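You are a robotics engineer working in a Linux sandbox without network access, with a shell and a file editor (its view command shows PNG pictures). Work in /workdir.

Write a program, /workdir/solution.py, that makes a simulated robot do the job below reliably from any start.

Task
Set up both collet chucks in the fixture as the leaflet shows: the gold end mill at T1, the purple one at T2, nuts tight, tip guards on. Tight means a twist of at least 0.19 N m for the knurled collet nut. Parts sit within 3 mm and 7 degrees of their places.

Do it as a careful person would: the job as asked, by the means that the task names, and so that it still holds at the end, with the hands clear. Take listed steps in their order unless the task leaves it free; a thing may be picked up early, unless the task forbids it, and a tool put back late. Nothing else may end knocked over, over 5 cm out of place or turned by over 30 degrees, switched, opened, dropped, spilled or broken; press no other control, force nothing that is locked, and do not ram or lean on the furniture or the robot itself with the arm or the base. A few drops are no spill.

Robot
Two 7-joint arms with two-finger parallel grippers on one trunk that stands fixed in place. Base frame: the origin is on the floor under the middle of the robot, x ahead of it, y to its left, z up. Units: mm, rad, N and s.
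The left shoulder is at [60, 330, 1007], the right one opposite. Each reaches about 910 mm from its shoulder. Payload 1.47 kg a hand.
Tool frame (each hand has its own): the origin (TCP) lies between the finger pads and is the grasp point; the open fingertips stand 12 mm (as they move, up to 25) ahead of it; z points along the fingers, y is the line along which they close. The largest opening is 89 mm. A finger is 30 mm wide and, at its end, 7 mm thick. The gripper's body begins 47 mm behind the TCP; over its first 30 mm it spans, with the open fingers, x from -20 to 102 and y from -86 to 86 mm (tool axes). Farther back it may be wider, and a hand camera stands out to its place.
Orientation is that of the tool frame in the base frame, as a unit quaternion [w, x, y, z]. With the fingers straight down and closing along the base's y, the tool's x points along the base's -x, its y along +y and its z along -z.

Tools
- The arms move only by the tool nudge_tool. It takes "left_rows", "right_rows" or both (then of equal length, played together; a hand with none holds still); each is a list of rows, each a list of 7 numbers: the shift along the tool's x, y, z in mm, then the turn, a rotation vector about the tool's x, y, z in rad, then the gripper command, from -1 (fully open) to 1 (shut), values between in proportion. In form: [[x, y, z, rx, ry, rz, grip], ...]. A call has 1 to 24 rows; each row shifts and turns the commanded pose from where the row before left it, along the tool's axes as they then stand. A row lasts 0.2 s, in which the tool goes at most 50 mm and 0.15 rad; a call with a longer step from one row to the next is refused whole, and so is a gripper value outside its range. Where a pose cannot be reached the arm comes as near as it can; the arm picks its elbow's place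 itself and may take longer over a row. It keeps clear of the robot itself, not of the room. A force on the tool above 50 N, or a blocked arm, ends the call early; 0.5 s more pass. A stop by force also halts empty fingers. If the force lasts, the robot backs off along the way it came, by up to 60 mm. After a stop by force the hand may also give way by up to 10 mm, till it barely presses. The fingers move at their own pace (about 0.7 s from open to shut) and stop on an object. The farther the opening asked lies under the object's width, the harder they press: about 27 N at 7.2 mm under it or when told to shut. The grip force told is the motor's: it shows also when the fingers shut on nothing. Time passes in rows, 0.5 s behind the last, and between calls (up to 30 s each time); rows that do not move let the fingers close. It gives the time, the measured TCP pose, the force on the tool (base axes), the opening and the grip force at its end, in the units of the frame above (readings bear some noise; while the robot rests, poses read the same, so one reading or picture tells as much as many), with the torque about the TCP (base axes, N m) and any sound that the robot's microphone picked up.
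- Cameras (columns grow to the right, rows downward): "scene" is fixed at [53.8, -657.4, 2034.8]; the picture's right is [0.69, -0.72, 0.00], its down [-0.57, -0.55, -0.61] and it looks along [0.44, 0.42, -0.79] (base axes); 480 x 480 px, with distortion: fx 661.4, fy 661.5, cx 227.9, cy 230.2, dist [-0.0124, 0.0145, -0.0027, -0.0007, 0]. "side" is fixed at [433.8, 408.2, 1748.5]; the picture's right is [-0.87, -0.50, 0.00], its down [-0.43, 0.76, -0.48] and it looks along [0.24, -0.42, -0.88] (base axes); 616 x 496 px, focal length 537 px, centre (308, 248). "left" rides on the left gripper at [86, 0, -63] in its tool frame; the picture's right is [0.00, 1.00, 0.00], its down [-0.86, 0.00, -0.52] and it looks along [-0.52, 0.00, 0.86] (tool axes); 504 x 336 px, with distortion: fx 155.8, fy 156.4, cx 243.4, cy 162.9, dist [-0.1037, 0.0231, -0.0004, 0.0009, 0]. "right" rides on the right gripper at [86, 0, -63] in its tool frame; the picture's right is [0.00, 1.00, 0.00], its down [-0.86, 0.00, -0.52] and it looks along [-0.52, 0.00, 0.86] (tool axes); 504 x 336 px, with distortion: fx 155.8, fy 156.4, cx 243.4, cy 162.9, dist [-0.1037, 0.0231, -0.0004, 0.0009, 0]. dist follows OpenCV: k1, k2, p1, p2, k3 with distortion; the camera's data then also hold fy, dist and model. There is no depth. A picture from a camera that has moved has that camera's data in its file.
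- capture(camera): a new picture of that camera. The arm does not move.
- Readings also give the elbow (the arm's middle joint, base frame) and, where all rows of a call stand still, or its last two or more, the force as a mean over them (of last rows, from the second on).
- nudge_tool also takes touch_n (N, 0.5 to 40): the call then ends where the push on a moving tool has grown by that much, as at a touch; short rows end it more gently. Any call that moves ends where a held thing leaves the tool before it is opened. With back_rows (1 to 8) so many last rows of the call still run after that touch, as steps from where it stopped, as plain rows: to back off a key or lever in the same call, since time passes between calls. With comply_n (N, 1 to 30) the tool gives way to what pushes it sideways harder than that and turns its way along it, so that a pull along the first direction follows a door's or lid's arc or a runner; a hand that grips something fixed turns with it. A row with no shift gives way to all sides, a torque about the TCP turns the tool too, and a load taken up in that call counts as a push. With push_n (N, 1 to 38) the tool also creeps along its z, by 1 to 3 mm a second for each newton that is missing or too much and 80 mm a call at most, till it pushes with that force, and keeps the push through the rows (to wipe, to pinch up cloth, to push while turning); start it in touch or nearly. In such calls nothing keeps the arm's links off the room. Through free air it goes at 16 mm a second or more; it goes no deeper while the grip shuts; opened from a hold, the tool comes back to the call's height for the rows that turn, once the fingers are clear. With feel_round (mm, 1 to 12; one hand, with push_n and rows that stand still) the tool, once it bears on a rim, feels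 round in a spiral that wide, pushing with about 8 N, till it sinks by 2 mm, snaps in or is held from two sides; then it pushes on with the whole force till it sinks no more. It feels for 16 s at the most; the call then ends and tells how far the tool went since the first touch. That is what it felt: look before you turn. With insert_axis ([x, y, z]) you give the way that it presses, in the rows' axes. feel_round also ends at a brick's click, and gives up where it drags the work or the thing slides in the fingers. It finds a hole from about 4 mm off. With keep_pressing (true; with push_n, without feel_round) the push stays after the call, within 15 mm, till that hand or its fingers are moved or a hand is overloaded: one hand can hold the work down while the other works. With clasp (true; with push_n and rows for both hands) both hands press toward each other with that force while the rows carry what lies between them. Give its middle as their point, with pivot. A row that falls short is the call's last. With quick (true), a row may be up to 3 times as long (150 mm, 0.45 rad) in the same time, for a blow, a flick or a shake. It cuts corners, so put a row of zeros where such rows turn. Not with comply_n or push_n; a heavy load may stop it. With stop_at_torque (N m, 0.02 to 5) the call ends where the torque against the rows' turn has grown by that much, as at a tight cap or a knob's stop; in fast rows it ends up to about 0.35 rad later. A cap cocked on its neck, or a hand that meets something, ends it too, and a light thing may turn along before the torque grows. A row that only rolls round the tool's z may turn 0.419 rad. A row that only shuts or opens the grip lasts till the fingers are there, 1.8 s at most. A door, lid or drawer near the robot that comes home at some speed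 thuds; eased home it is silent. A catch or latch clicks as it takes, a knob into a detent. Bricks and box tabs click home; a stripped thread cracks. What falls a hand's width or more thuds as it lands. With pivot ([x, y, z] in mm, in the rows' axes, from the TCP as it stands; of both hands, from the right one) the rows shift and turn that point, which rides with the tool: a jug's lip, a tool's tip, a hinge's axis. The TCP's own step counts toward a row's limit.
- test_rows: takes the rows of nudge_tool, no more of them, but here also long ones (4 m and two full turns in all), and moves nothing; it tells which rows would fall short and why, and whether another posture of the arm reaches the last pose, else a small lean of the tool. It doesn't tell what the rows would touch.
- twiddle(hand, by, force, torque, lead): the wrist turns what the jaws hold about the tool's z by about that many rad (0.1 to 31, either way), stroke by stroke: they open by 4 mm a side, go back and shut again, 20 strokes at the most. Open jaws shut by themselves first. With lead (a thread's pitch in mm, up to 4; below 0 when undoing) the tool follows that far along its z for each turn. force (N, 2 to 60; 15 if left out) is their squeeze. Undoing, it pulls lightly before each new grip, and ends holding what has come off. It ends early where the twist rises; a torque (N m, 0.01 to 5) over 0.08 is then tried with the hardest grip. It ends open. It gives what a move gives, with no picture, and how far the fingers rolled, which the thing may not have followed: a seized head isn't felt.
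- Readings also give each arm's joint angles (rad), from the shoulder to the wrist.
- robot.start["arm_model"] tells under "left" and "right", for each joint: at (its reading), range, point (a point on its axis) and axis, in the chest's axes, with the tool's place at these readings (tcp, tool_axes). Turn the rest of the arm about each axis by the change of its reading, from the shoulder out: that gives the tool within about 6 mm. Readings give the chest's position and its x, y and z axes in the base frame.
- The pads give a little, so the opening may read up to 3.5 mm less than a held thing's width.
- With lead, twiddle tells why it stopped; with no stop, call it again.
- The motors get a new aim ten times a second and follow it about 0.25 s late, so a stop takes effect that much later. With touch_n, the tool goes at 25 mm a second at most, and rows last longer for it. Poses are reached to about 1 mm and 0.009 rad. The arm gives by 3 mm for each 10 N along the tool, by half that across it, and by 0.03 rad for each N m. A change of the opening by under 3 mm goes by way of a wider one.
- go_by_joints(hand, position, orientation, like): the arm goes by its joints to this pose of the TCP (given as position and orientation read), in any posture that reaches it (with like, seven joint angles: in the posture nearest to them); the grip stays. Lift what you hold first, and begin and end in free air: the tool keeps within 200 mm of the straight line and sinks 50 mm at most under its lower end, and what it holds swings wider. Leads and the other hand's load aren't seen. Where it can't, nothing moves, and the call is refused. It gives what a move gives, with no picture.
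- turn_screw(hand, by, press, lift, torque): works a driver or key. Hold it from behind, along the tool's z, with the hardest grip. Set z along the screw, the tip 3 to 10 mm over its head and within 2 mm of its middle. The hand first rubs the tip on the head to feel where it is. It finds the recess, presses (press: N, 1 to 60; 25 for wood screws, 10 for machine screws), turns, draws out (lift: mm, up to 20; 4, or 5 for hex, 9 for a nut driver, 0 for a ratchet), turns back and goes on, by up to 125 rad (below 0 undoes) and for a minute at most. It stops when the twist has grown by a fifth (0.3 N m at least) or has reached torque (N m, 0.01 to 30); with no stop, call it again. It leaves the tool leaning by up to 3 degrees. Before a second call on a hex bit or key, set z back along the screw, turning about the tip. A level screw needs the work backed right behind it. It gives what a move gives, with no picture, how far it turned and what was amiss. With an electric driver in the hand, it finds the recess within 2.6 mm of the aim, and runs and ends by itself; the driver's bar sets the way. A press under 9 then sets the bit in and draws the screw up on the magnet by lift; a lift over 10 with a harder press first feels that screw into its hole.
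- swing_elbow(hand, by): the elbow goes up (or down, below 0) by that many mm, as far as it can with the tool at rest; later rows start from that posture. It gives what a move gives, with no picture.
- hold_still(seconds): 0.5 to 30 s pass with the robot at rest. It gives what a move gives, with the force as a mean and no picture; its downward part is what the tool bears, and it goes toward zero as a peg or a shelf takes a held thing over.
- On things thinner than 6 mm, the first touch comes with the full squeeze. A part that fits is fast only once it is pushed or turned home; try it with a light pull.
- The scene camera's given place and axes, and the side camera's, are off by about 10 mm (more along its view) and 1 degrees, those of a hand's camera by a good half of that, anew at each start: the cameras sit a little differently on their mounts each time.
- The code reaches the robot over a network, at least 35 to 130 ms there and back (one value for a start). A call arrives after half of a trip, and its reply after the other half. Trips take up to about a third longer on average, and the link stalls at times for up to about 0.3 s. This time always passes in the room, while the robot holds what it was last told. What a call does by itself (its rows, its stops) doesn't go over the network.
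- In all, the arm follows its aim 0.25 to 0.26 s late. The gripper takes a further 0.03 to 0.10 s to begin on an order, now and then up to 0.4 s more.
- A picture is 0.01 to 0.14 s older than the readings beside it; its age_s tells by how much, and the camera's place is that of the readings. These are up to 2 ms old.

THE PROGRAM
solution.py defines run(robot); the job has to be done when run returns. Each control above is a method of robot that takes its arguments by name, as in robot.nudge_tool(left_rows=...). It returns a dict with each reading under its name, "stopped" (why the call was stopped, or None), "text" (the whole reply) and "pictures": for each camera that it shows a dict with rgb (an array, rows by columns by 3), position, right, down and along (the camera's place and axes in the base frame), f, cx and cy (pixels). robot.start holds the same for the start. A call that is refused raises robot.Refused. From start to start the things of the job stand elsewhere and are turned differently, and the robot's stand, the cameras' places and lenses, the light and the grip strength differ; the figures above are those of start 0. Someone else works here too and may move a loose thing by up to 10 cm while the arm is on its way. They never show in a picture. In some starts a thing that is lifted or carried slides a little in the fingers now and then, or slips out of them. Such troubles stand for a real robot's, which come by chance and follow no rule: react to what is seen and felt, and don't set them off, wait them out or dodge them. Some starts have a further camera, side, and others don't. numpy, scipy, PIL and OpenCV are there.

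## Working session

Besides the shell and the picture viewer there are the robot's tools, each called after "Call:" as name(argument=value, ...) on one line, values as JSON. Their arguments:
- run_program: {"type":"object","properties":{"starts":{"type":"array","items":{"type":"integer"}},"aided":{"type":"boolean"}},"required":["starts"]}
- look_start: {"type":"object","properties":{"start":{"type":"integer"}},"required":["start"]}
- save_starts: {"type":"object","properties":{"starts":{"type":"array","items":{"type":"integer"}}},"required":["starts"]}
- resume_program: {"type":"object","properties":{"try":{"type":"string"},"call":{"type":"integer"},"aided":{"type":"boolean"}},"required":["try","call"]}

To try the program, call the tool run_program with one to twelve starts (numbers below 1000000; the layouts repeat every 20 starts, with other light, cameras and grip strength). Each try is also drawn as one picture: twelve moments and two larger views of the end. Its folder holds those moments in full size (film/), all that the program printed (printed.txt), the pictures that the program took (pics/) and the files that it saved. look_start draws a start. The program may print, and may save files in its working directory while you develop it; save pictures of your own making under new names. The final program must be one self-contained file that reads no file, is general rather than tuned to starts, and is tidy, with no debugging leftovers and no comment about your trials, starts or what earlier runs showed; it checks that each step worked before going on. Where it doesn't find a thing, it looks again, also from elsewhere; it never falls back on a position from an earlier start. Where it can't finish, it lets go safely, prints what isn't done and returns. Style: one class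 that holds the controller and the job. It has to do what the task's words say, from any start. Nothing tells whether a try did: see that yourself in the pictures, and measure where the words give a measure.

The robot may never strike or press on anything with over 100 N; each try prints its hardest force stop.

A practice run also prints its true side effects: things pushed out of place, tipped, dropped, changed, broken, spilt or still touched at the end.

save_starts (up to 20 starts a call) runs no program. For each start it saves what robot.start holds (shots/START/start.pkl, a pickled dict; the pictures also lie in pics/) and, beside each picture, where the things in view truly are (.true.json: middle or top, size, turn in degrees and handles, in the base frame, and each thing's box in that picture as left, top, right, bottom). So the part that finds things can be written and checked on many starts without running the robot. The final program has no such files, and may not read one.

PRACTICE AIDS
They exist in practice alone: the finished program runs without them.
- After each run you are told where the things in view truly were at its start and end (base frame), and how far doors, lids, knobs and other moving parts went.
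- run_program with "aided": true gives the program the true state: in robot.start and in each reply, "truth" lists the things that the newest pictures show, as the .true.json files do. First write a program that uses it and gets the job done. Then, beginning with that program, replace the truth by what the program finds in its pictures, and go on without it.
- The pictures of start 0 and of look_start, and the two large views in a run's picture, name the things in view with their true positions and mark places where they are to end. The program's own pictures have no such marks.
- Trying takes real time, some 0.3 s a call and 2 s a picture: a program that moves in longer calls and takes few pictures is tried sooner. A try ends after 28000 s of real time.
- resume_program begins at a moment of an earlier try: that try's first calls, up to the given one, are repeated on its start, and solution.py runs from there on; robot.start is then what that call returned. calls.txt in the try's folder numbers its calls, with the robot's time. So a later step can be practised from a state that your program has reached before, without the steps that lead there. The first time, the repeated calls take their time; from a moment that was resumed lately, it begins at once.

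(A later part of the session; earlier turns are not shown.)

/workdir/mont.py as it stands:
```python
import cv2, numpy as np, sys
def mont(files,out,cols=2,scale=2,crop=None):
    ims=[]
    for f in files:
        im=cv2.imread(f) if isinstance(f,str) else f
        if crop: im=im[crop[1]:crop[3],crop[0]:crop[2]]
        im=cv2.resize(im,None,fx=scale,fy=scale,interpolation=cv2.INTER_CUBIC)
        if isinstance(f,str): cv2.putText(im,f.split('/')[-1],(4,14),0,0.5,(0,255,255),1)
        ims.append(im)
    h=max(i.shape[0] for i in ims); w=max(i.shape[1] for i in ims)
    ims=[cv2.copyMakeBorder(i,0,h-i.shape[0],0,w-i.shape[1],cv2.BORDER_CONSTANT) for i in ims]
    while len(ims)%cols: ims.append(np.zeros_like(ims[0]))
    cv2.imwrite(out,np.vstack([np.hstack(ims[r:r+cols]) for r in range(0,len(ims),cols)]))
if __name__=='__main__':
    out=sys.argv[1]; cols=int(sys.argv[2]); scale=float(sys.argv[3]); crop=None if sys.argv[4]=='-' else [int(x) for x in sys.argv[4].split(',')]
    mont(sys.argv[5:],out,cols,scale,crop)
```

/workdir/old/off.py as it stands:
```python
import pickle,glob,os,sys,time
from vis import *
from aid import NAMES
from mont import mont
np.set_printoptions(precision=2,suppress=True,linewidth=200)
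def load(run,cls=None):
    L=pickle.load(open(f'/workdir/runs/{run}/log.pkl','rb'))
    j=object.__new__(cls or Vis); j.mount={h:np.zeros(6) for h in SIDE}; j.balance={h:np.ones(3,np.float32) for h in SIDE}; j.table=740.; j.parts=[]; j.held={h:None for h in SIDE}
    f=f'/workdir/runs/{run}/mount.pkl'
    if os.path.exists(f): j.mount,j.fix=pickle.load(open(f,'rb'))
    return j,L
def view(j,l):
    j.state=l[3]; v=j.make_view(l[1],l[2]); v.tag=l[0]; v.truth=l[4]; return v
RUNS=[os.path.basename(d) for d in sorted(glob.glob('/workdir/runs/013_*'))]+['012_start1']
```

View /workdir/v/a.png

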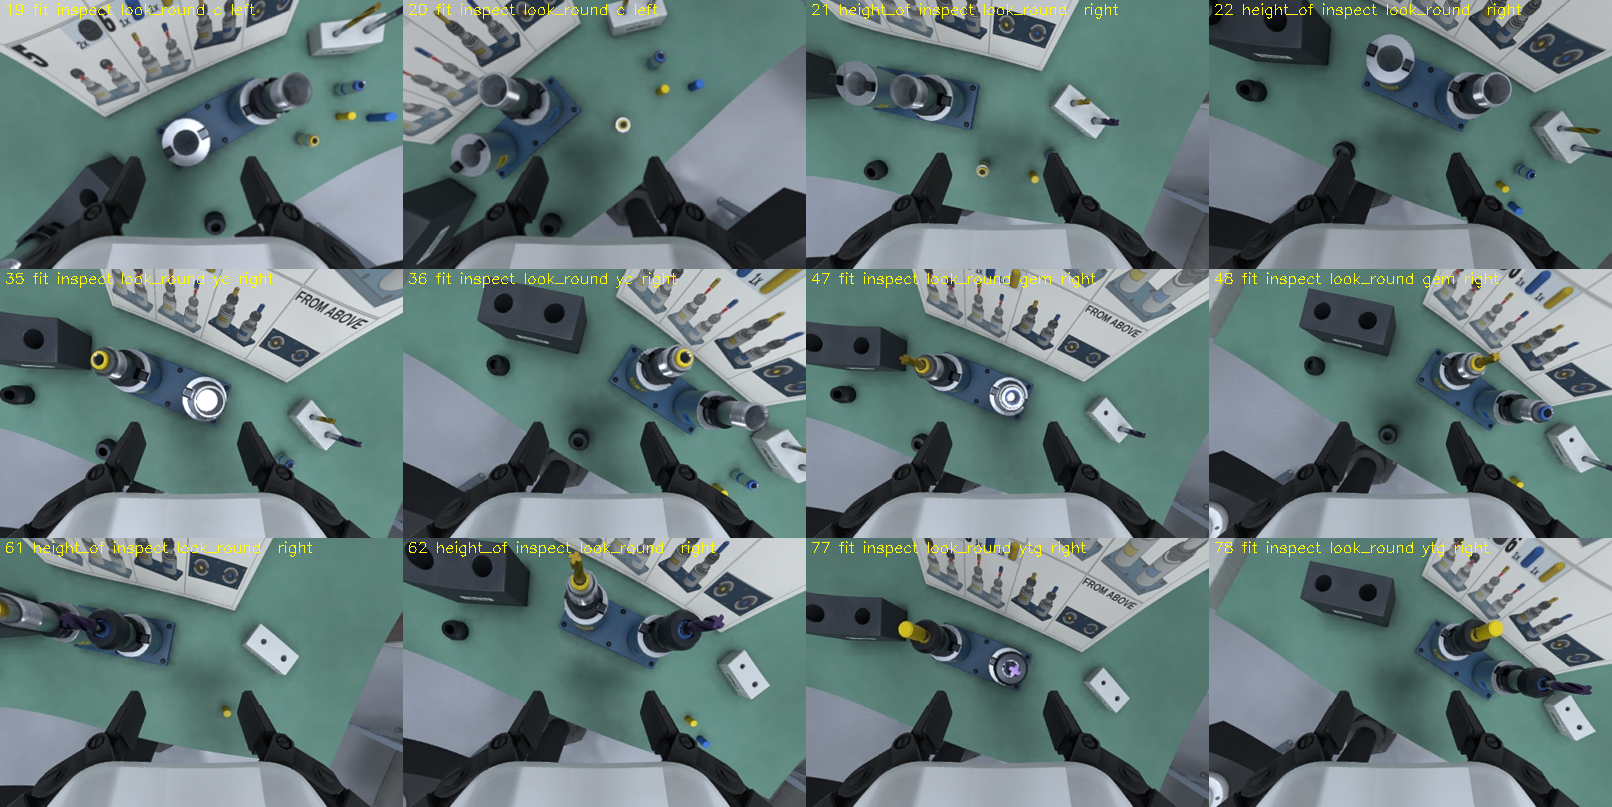

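```bash
cd /workdir && wc -l sol.py harness.py off.py && sed -n 1,330p sol.py
```

```text
 1014 sol.py
   96 harness.py
   33 off.py
 1143 total
"""Sets up the two collet chucks in their fixture, in the order of the leaflet.

The hand cameras are calibrated on the fixture's socket rims, and things are found by fitting coloured
models to the pictures. Each part is lowered by touch and then looked at from two sides. Lengths are in
mm and angles in degrees; a pose is a 4 x 4 matrix, and a thing's pose is that of its foot.
"""
import itertools
from types import SimpleNamespace as Record

import cv2
import numpy as np
from scipy.optimize import least_squares
from scipy.spatial.transform import Rotation

UP = np.array([0.0, 0.0, 1.0])
OPEN = 89.0
PAD = 10.0
FINGER_HALF_WIDTH = 15.0
CAMERA = np.array([86.0, 0.0, -63.0])
LONGEST_STRETCH = 638.0
SOCKET_SPACING = 120.0
TABLE_GREEN = np.array([100.0, 135.0, 115.0])
COLOURS = ('yellow', 'blue', 'purple', 'yellow ring', 'blue ring', 'steel', 'hole', 'dark', 'white', 'bright', 'paper', 'seen')
X, Y, Z, ROLL, PITCH, YAW = range(6)


def frame(position=(0, 0, 0), rotation=np.eye(3)):
    pose = np.eye(4)
    pose[:3, :3], pose[:3, 3] = rotation, position
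    return pose


def spin(degrees, lean=0.0):
    """A turn about z, after which z leans towards the new x."""
    return frame(rotation=Rotation.from_euler('ZY', [degrees, lean], degrees=True).as_matrix())


def lift(height):
    return frame(height * UP)


def apply(pose, points):
    return points @ pose[:3, :3].T + pose[:3, 3]


def wrap(degrees):
    return (degrees + 180) % 360 - 180


def heading(vector):
    return np.degrees(np.arctan2(vector[1], vector[0]))


def step_between(a, b):
    """Shift and rotation vector from pose a to pose b, in the axes of a."""
    step = np.linalg.inv(a) @ b
    return np.r_[step[:3, 3], Rotation.from_matrix(step[:3, :3]).as_rotvec()]


def stepped(pose, step):
    return pose @ frame(step[:3], Rotation.from_rotvec(step[3:]).as_matrix())


def line(start, end, stride, turn=0.14):
    """Poses along the straight way from start to end, at most a stride and a turn (rad) apart."""
    shift, rotation = end[:3, 3] - start[:3, 3], step_between(start, end)[3:]
    count = int(max(1, np.ceil(np.linalg.norm(shift) / stride), np.ceil(np.linalg.norm(rotation) / turn)))
    return [frame(shift * part) @ stepped(start, np.r_[0, 0, 0, rotation * part]) for part in np.arange(1, count + 1) / count]


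def arc(start, centre, degrees, stride, sink=0.0):
    """Poses that swing the start round the upright through a centre, sinking on the way."""
    count = int(np.ceil(abs(degrees) / stride))
    return [frame(centre - UP * sink * part) @ spin(degrees * part) @ frame(-centre) @ start
            for part in np.arange(1, count + 1) / count]


def tool_at(point, azimuth, tilt):
    """Tool pose with the pads at a point; the fingers point down, tilted towards the azimuth."""
    return frame(point) @ spin(azimuth, -tilt) @ np.diag([1, -1, -1, 1]) @ lift(-PAD)


def soft(value, edge, width):
    return np.clip((value - edge) / width + 0.5, 0, 1)


def ring(radius, height, angles=np.arange(20) * np.pi / 10):
    return np.c_[radius * np.cos(angles), radius * np.sin(angles), np.full(len(angles), height, float)]


def box(x, y, z):
    return np.array(list(itertools.product(x, y, z)), float)


def cone(low, high, low_radius, high_radius, colour, x=0.0):
    return np.vstack([ring(low_radius, low), ring(high_radius, high)]) + (x, 0, 0), colour, 0


def disc(height, radius, facing, colour='hole', x=0.0):
    return ring(radius, height) + (x, 0, 0), colour, facing


def solid(*pieces):
    """A shape of convex pieces, each with its points, its colour and the way along z that it faces, if any."""
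    ends = np.cumsum([0] + [len(points) for points, _, _ in pieces])
    return Record(points=np.vstack([points for points, _, _ in pieces]),
                  levels=np.array([points[:, 2].mean() for points, _, _ in pieces]),
                  pieces=[(slice(a, b), COLOURS.index(colour) + 1, facing)
                          for a, b, (_, colour, facing) in zip(ends, ends[1:], pieces)])


def part_kind(name, height, radius, width, grip, seat, entry, entered, body, crown, lean=90.0, bed=None):
    """Describes a part.

    width and grip: the fingers' opening on it and the pads' height over its foot. seat: its foot's height over the
    socket's rim when fitted. entry and entered: the heights over the seat where it meets its mate and where it is
    surely in or on it. crown: the pieces that still show then. lean and bed: its tilt and its middle's height when lying.
    """
    return Record(name=name, height=height, radius=radius, width=width, grip=grip, seat=seat, entry=entry, entered=entered,
                  shape=solid(*body, *crown), crown=solid(*crown), lean=lean, bed=bed or radius)


def collet(colour, bore):
    return part_kind(colour + ' collet', 36, 13, 25.5, 36, 26, 26, 18,
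                     [disc(0, bore, -1), cone(0, 14, 11.7, 12.3, 'steel'), cone(14, 18, 12.4, 12.4, colour + ' ring'),
                      cone(18, 27, 12.4, 12.7, 'steel')],
                     [cone(27, 33, 12.7, 12.9, 'steel'), cone(33, 36, 10, 9, colour + ' ring'), disc(36, bore, 1)])


def end_mill(coating, colour, height, radius):
    return part_kind(coating + ' end mill', height, radius, 2 * radius, height - 2, 26, 36, 24,
                     [cone(0, height - 24.5, radius, radius, 'steel')],
                     [cone(height - 24.5, height, radius - 0.4, radius - 0.4, colour)])


def guard(colour, radius, seat):
    return part_kind(colour + ' tip guard', 25, radius, 2 * radius, 27, seat, 22, 15,
                     [disc(0, radius - 3, -1)], [cone(0, 25, radius, radius, colour)])


CHUCK = part_kind('chuck', 118, 25, 34, 108, -66, 74, 20,
                  [cone(0, 15, 5.5, 4, 'dark'), cone(15, 66, 9, 16, 'steel'), cone(66, 84, 25, 25, 'dark'),
                   cone(84, 104, 17.5, 17.5, 'steel')],
                  [cone(104, 118, 17, 17, 'bright'), disc(118, 13, 1, 'steel')], lean=73.0, bed=22.0)
NUT = part_kind('nut', 22, 22.5, 44, 21, 46, 48, 5, [disc(0, 17, -1)],
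                [cone(0, 16, 22.5, 22.5, 'dark'), cone(16, 22, 22.5, 17.5, 'dark'), disc(22, 11, 1)])
COLLETS = collet('yellow', 5.3), collet('blue', 6.3)
MILLS = end_mill('gold', 'yellow', 66, 5), end_mill('purple', 'purple', 73, 6)
GUARDS = guard('yellow', 8.5, 70), guard('blue', 9.5, 77)
PARTS = (CHUCK, CHUCK, NUT, NUT, *COLLETS, *MILLS, *GUARDS)
NUT_PITCH, NUT_TURNS, NUT_TWIST, LEAST_TWIST = 1.5, 3, 0.32, 0.24

# Blocks are the obstacles that a furnishing makes: x, y, half length, half width, rounding, top.
FIXTURE = Record(
    name='fixture', height=84, blocks=[(0, 0, 110, 45, 0, 15), (-60, 0, 0, 0, 33, 84), (60, 0, 0, 0, 33, 84)],
    shape=solid((box((-110, 110), (-45, 45), (0, 14)), 'blue ring', 0), *[
        piece for x in (-60, 60) for piece in (cone(14, 83, 32, 32, 'blue ring', x), cone(83, 84, 32, 32, 'white', x),
                                               disc(84, 17.6, 1, 'steel', x))]))
LABEL = solid(cone(25, 50, 32, 32, 'yellow'))
LEAFLET = Record(
    name='leaflet', colour='white', height=100, holds=(), places=(),
    blocks=[(0, y / 2, 210, 95 - y / 2, 0, min(2 * y + 30, 265)) for y in range(0, 135, 15)],
    shape=solid(*[(np.array([(x + end, y, z) for end in (0, 70) for y, z in ((-95, 0), (39, 265), (95, 0))], float), 'paper', 0)
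                  for x in range(-210, 210, 70)]))
CHUCK_STAND = Record(
    name='chuck stand', colour='dark', height=74, holds=(CHUCK,), places=((-45, 0, 8), (45, 0, 8)),
    blocks=[(0, 0, 85, 38, 0, 74)], shape=solid((box((-85, 85), (-38, 38), (0, 74)), 'dark', 0)))
MILL_STAND = Record(
    name='end mill stand', colour='white', height=30, holds=MILLS, places=((-28, 0, 6), (28, 0, 6)),
    blocks=[(0, 0, 55, 25, 0, 30)], shape=solid((box((-55, 55), (-25, 25), (0, 30)), 'white', 0)))


class Setback(Exception):
    """A step did not work."""


class ChuckSetter:
    def __init__(self, robot):
        self.robot = robot
        self.state = robot.start
        self.arms = [Record(name=name, side=side, opening=OPEN, parked=False, mount=np.zeros(6), balance=np.ones(3), fixture=None,
                            shoulder=np.add(robot.start['chest position'], robot.start['arm_model'][name]['point'][0]))
                     for name, side in (('left', 1), ('right', -1))]
        self.furniture = []
        self.loose = []
        self.fitted = []
        self.load = None

    # ------------------------------------------------------------------ motion

    def reading(self, name):
        return np.array(self.state[self.arm.name + '_' + name])

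    def pose(self):
        w, x, y, z = self.reading('orientation')
        return frame(self.reading('position'), Rotation.from_quat([x, y, z, w]).as_matrix())

    def gap(self):
        return float(self.reading('finger_gap'))

    def rows(self, poses):
        grip = 1 - 2 * self.arm.opening / OPEN
        return [[*map(float, step_between(a, b)), grip] for a, b in zip([self.arm.aim, *poses], poses)]

    def play(self, poses, trust=0.4, **options):
        """Runs through the poses and keeps track of the commanded one. Returns why it stopped, if it did."""
        rows, self.arm.parked = self.rows(poses), False
        for first in range(0, len(rows), 24):
            self.state = self.robot.nudge_tool(**{self.arm.name + '_rows': rows[first:first + 24]}, **options)
            if self.state['stopped']:
                self.arm.aim = self.pose()
                return self.state['stopped']
        self.arm.aim = stepped(poses[-1], trust * step_between(poses[-1], self.pose()))
        return None

    def path(self, waypoints, stride):
        poses = [pose for start, end in zip([self.arm.aim, *waypoints], waypoints) for pose in line(start, end, stride)]
        return poses + poses[-1:]

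    def go(self, *waypoints, stride=40.0, trust=0.6, **options):
        """A move that nothing should stop."""
        stopped = self.play(self.path(waypoints, stride), trust, **options)
        miss = step_between(waypoints[-1], self.pose())
        if stopped or np.linalg.norm(miss[:3]) > 6 or np.linalg.norm(miss[3:]) > 0.06:
            self.arm.aim = self.pose()
            raise Setback(stopped or 'the arm fell short')

    def touch(self, end, force, stride=2.5):
        """Creeps towards a pose until the hand meets that force."""
        stopped = self.play(line(self.arm.aim, end, stride), trust=0, touch_n=force)
        self.check_load()
        return stopped

    def set_opening(self, opening):
        self.arm.opening = float(min(opening, OPEN))
        self.play([self.arm.aim], trust=0)

    def home_pose(self):
        return tool_at(self.arm.shoulder + (400, 0, -10), 0, 20)

    def go_home(self):
        """Brings the arm into its plain posture: elbow up, camera on the far side of the hand."""
        pose = self.home_pose()
        x, y, z, w = map(float, Rotation.from_matrix(pose[:3, :3]).as_quat())
        self.state = self.robot.go_by_joints(hand=self.arm.name, position=pose[:3, 3].tolist(), orientation=[w, x, y, z],
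                                             like=[0, -0.6, 0, 2.3, 0, 0.9, 0])
        self.arm.aim, self.arm.parked = self.pose(), True

    def park(self):
        if not self.arm.parked:
            self.play(self.path(self.route(self.home_pose()), 45))
            self.go_home()

    def use(self, arm):
        """Makes an arm the working one, in an untwisted posture and with the other out of its way."""
        joints = self.reading('joint angles')
        if arm is not self.arm or abs(joints[2]) > 0.9 or abs(joints[4]) > 1.4:
            self.park()
        self.arm = arm

    def use_nearest(self, point):
        self.use(min(self.arms, key=lambda arm: np.linalg.norm(point - arm.shoulder)))

    def in_reach(self, waypoints):
        return 'fall short' not in self.robot.test_rows(**{self.arm.name + '_rows': self.rows(waypoints)})['text']

    # --------------------------------------------------------------- clearance

    @property
    def table(self):
        return self.arm.fixture[2, 3]

    @staticmethod
    def finger_geometry(gap):
        """How far ahead of the TCP the fingertips are at an opening, and the y and z of the outer knuckles."""
        return (np.interp(gap, [0, 45, 70, OPEN], [25, 23, 18, 12]),
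                np.interp(gap, [0, 50, OPEN], [55, 75, 86]), np.interp(gap, [0, 50, OPEN], [-43, -55, -73]))

    def hand_points(self, gap):
        """Points on the outline of the gripper, its camera and the wrist, in the tool frame."""
        tip, knuckle_y, knuckle_z = self.finger_geometry(gap)
        fingers = [(x, side * (gap / 2 + y), tip - back) for side in (-1, 1) for x in (-15, -7.5, 0, 7.5, 15)
                   for y, back in ((0, 0), (7, 0), (7, 8), (13, 15), (13, 28), (14, 42), (22, 55))]
        links = [(x, side * (knuckle_y - inward), knuckle_z + z) for side in (-1, 1) for x in (-10, 10)
                 for inward, z in ((0, 0), (12, 12), (15, -15))]
        body = [(x * half, y, z) for z, half in ((-47, 22), (-70, 28), (-100, 33), (-145, 38))
                for x in (-1, 0, 1) for y in (-52, -26, 0, 26, 52)]
        camera = [(x, y, z) for y in (-14, 0, 14)
                  for x, z in ((95, -57), (108, -76), (73, -72), (84, -64), (88, -95), (55, -100))]
        wrist = [ring(48, z, np.arange(12) * np.pi / 6) for z in (-165, -200, -240, -280)]
        return np.vstack([fingers, links, body, camera, *wrist, box([-56], (-18, 0, 18), (-70, -95, -120)),
                          box([-125], (-45, 0, 45), (-210, -250, -290))])

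    def outline(self):
        """Points on the hand as it is now and on what it holds."""
        points = [self.hand_points(self.gap())]
        if self.load:
            kind = self.load.kind
            points += [apply(self.load.hold, ring(kind.radius, z)[::2]) for z in np.linspace(0, kind.height, 4)]
        return np.vstack(points)

    def obstacles(self, without=None):
        """All that stands on the table, as columns: x, y, heading, half length, half width, rounding, top."""
        columns = [(*apply(thing.pose, np.array([x, y, 0]))[:2], heading(thing.pose[:3, 0]), *size, self.table + top)
                   for thing in self.furniture for x, y, *size, top in thing.kind.blocks]
        for part in self.loose + self.fitted:
            if part is not without and part is not self.load:
                axis, half, radius = part.pose[:3, 2], part.kind.height / 2, part.kind.radius
                centre, level = part.pose[:3, 3] + axis * half, np.hypot(*axis[:2])
                columns.append((*centre[:2], heading(axis), level * half, 0, radius, centre[2] + abs(axis[2]) * half + level * radius))
        return np.array(columns)

    @staticmethod
    def clearance(points, columns):
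        x, y, angle, length, width, rounding, top = columns.T[:, :, None]
        cos, sin = np.cos(np.radians(angle)), np.sin(np.radians(angle))
        dx, dy = points[:, 0] - x, points[:, 1] - y
        along, across = np.abs(dx * cos + dy * sin) - length, np.abs(dy * cos - dx * sin) - width
        beside = np.hypot(np.maximum(along, 0), np.maximum(across, 0)) + np.minimum(np.maximum(along, across), 0) - rounding
        above = points[:, 2] - top
        return np.where((beside > 0) & (above > 0), np.hypot(beside, above), np.maximum(beside, above)).min()

    def headroom(self, poses, points, margin=18.0):
        """How far the poses have to be raised for the points to clear the table and all that is on it."""
        swept, columns = np.vstack([apply(pose, points) for pose in poses]), self.obstacles()
        rise = max(self.table + margin - swept[:, 2].min(), 0)
        while self.clearance(swept + rise * UP, columns) < margin:
            rise += 6
        return rise
```

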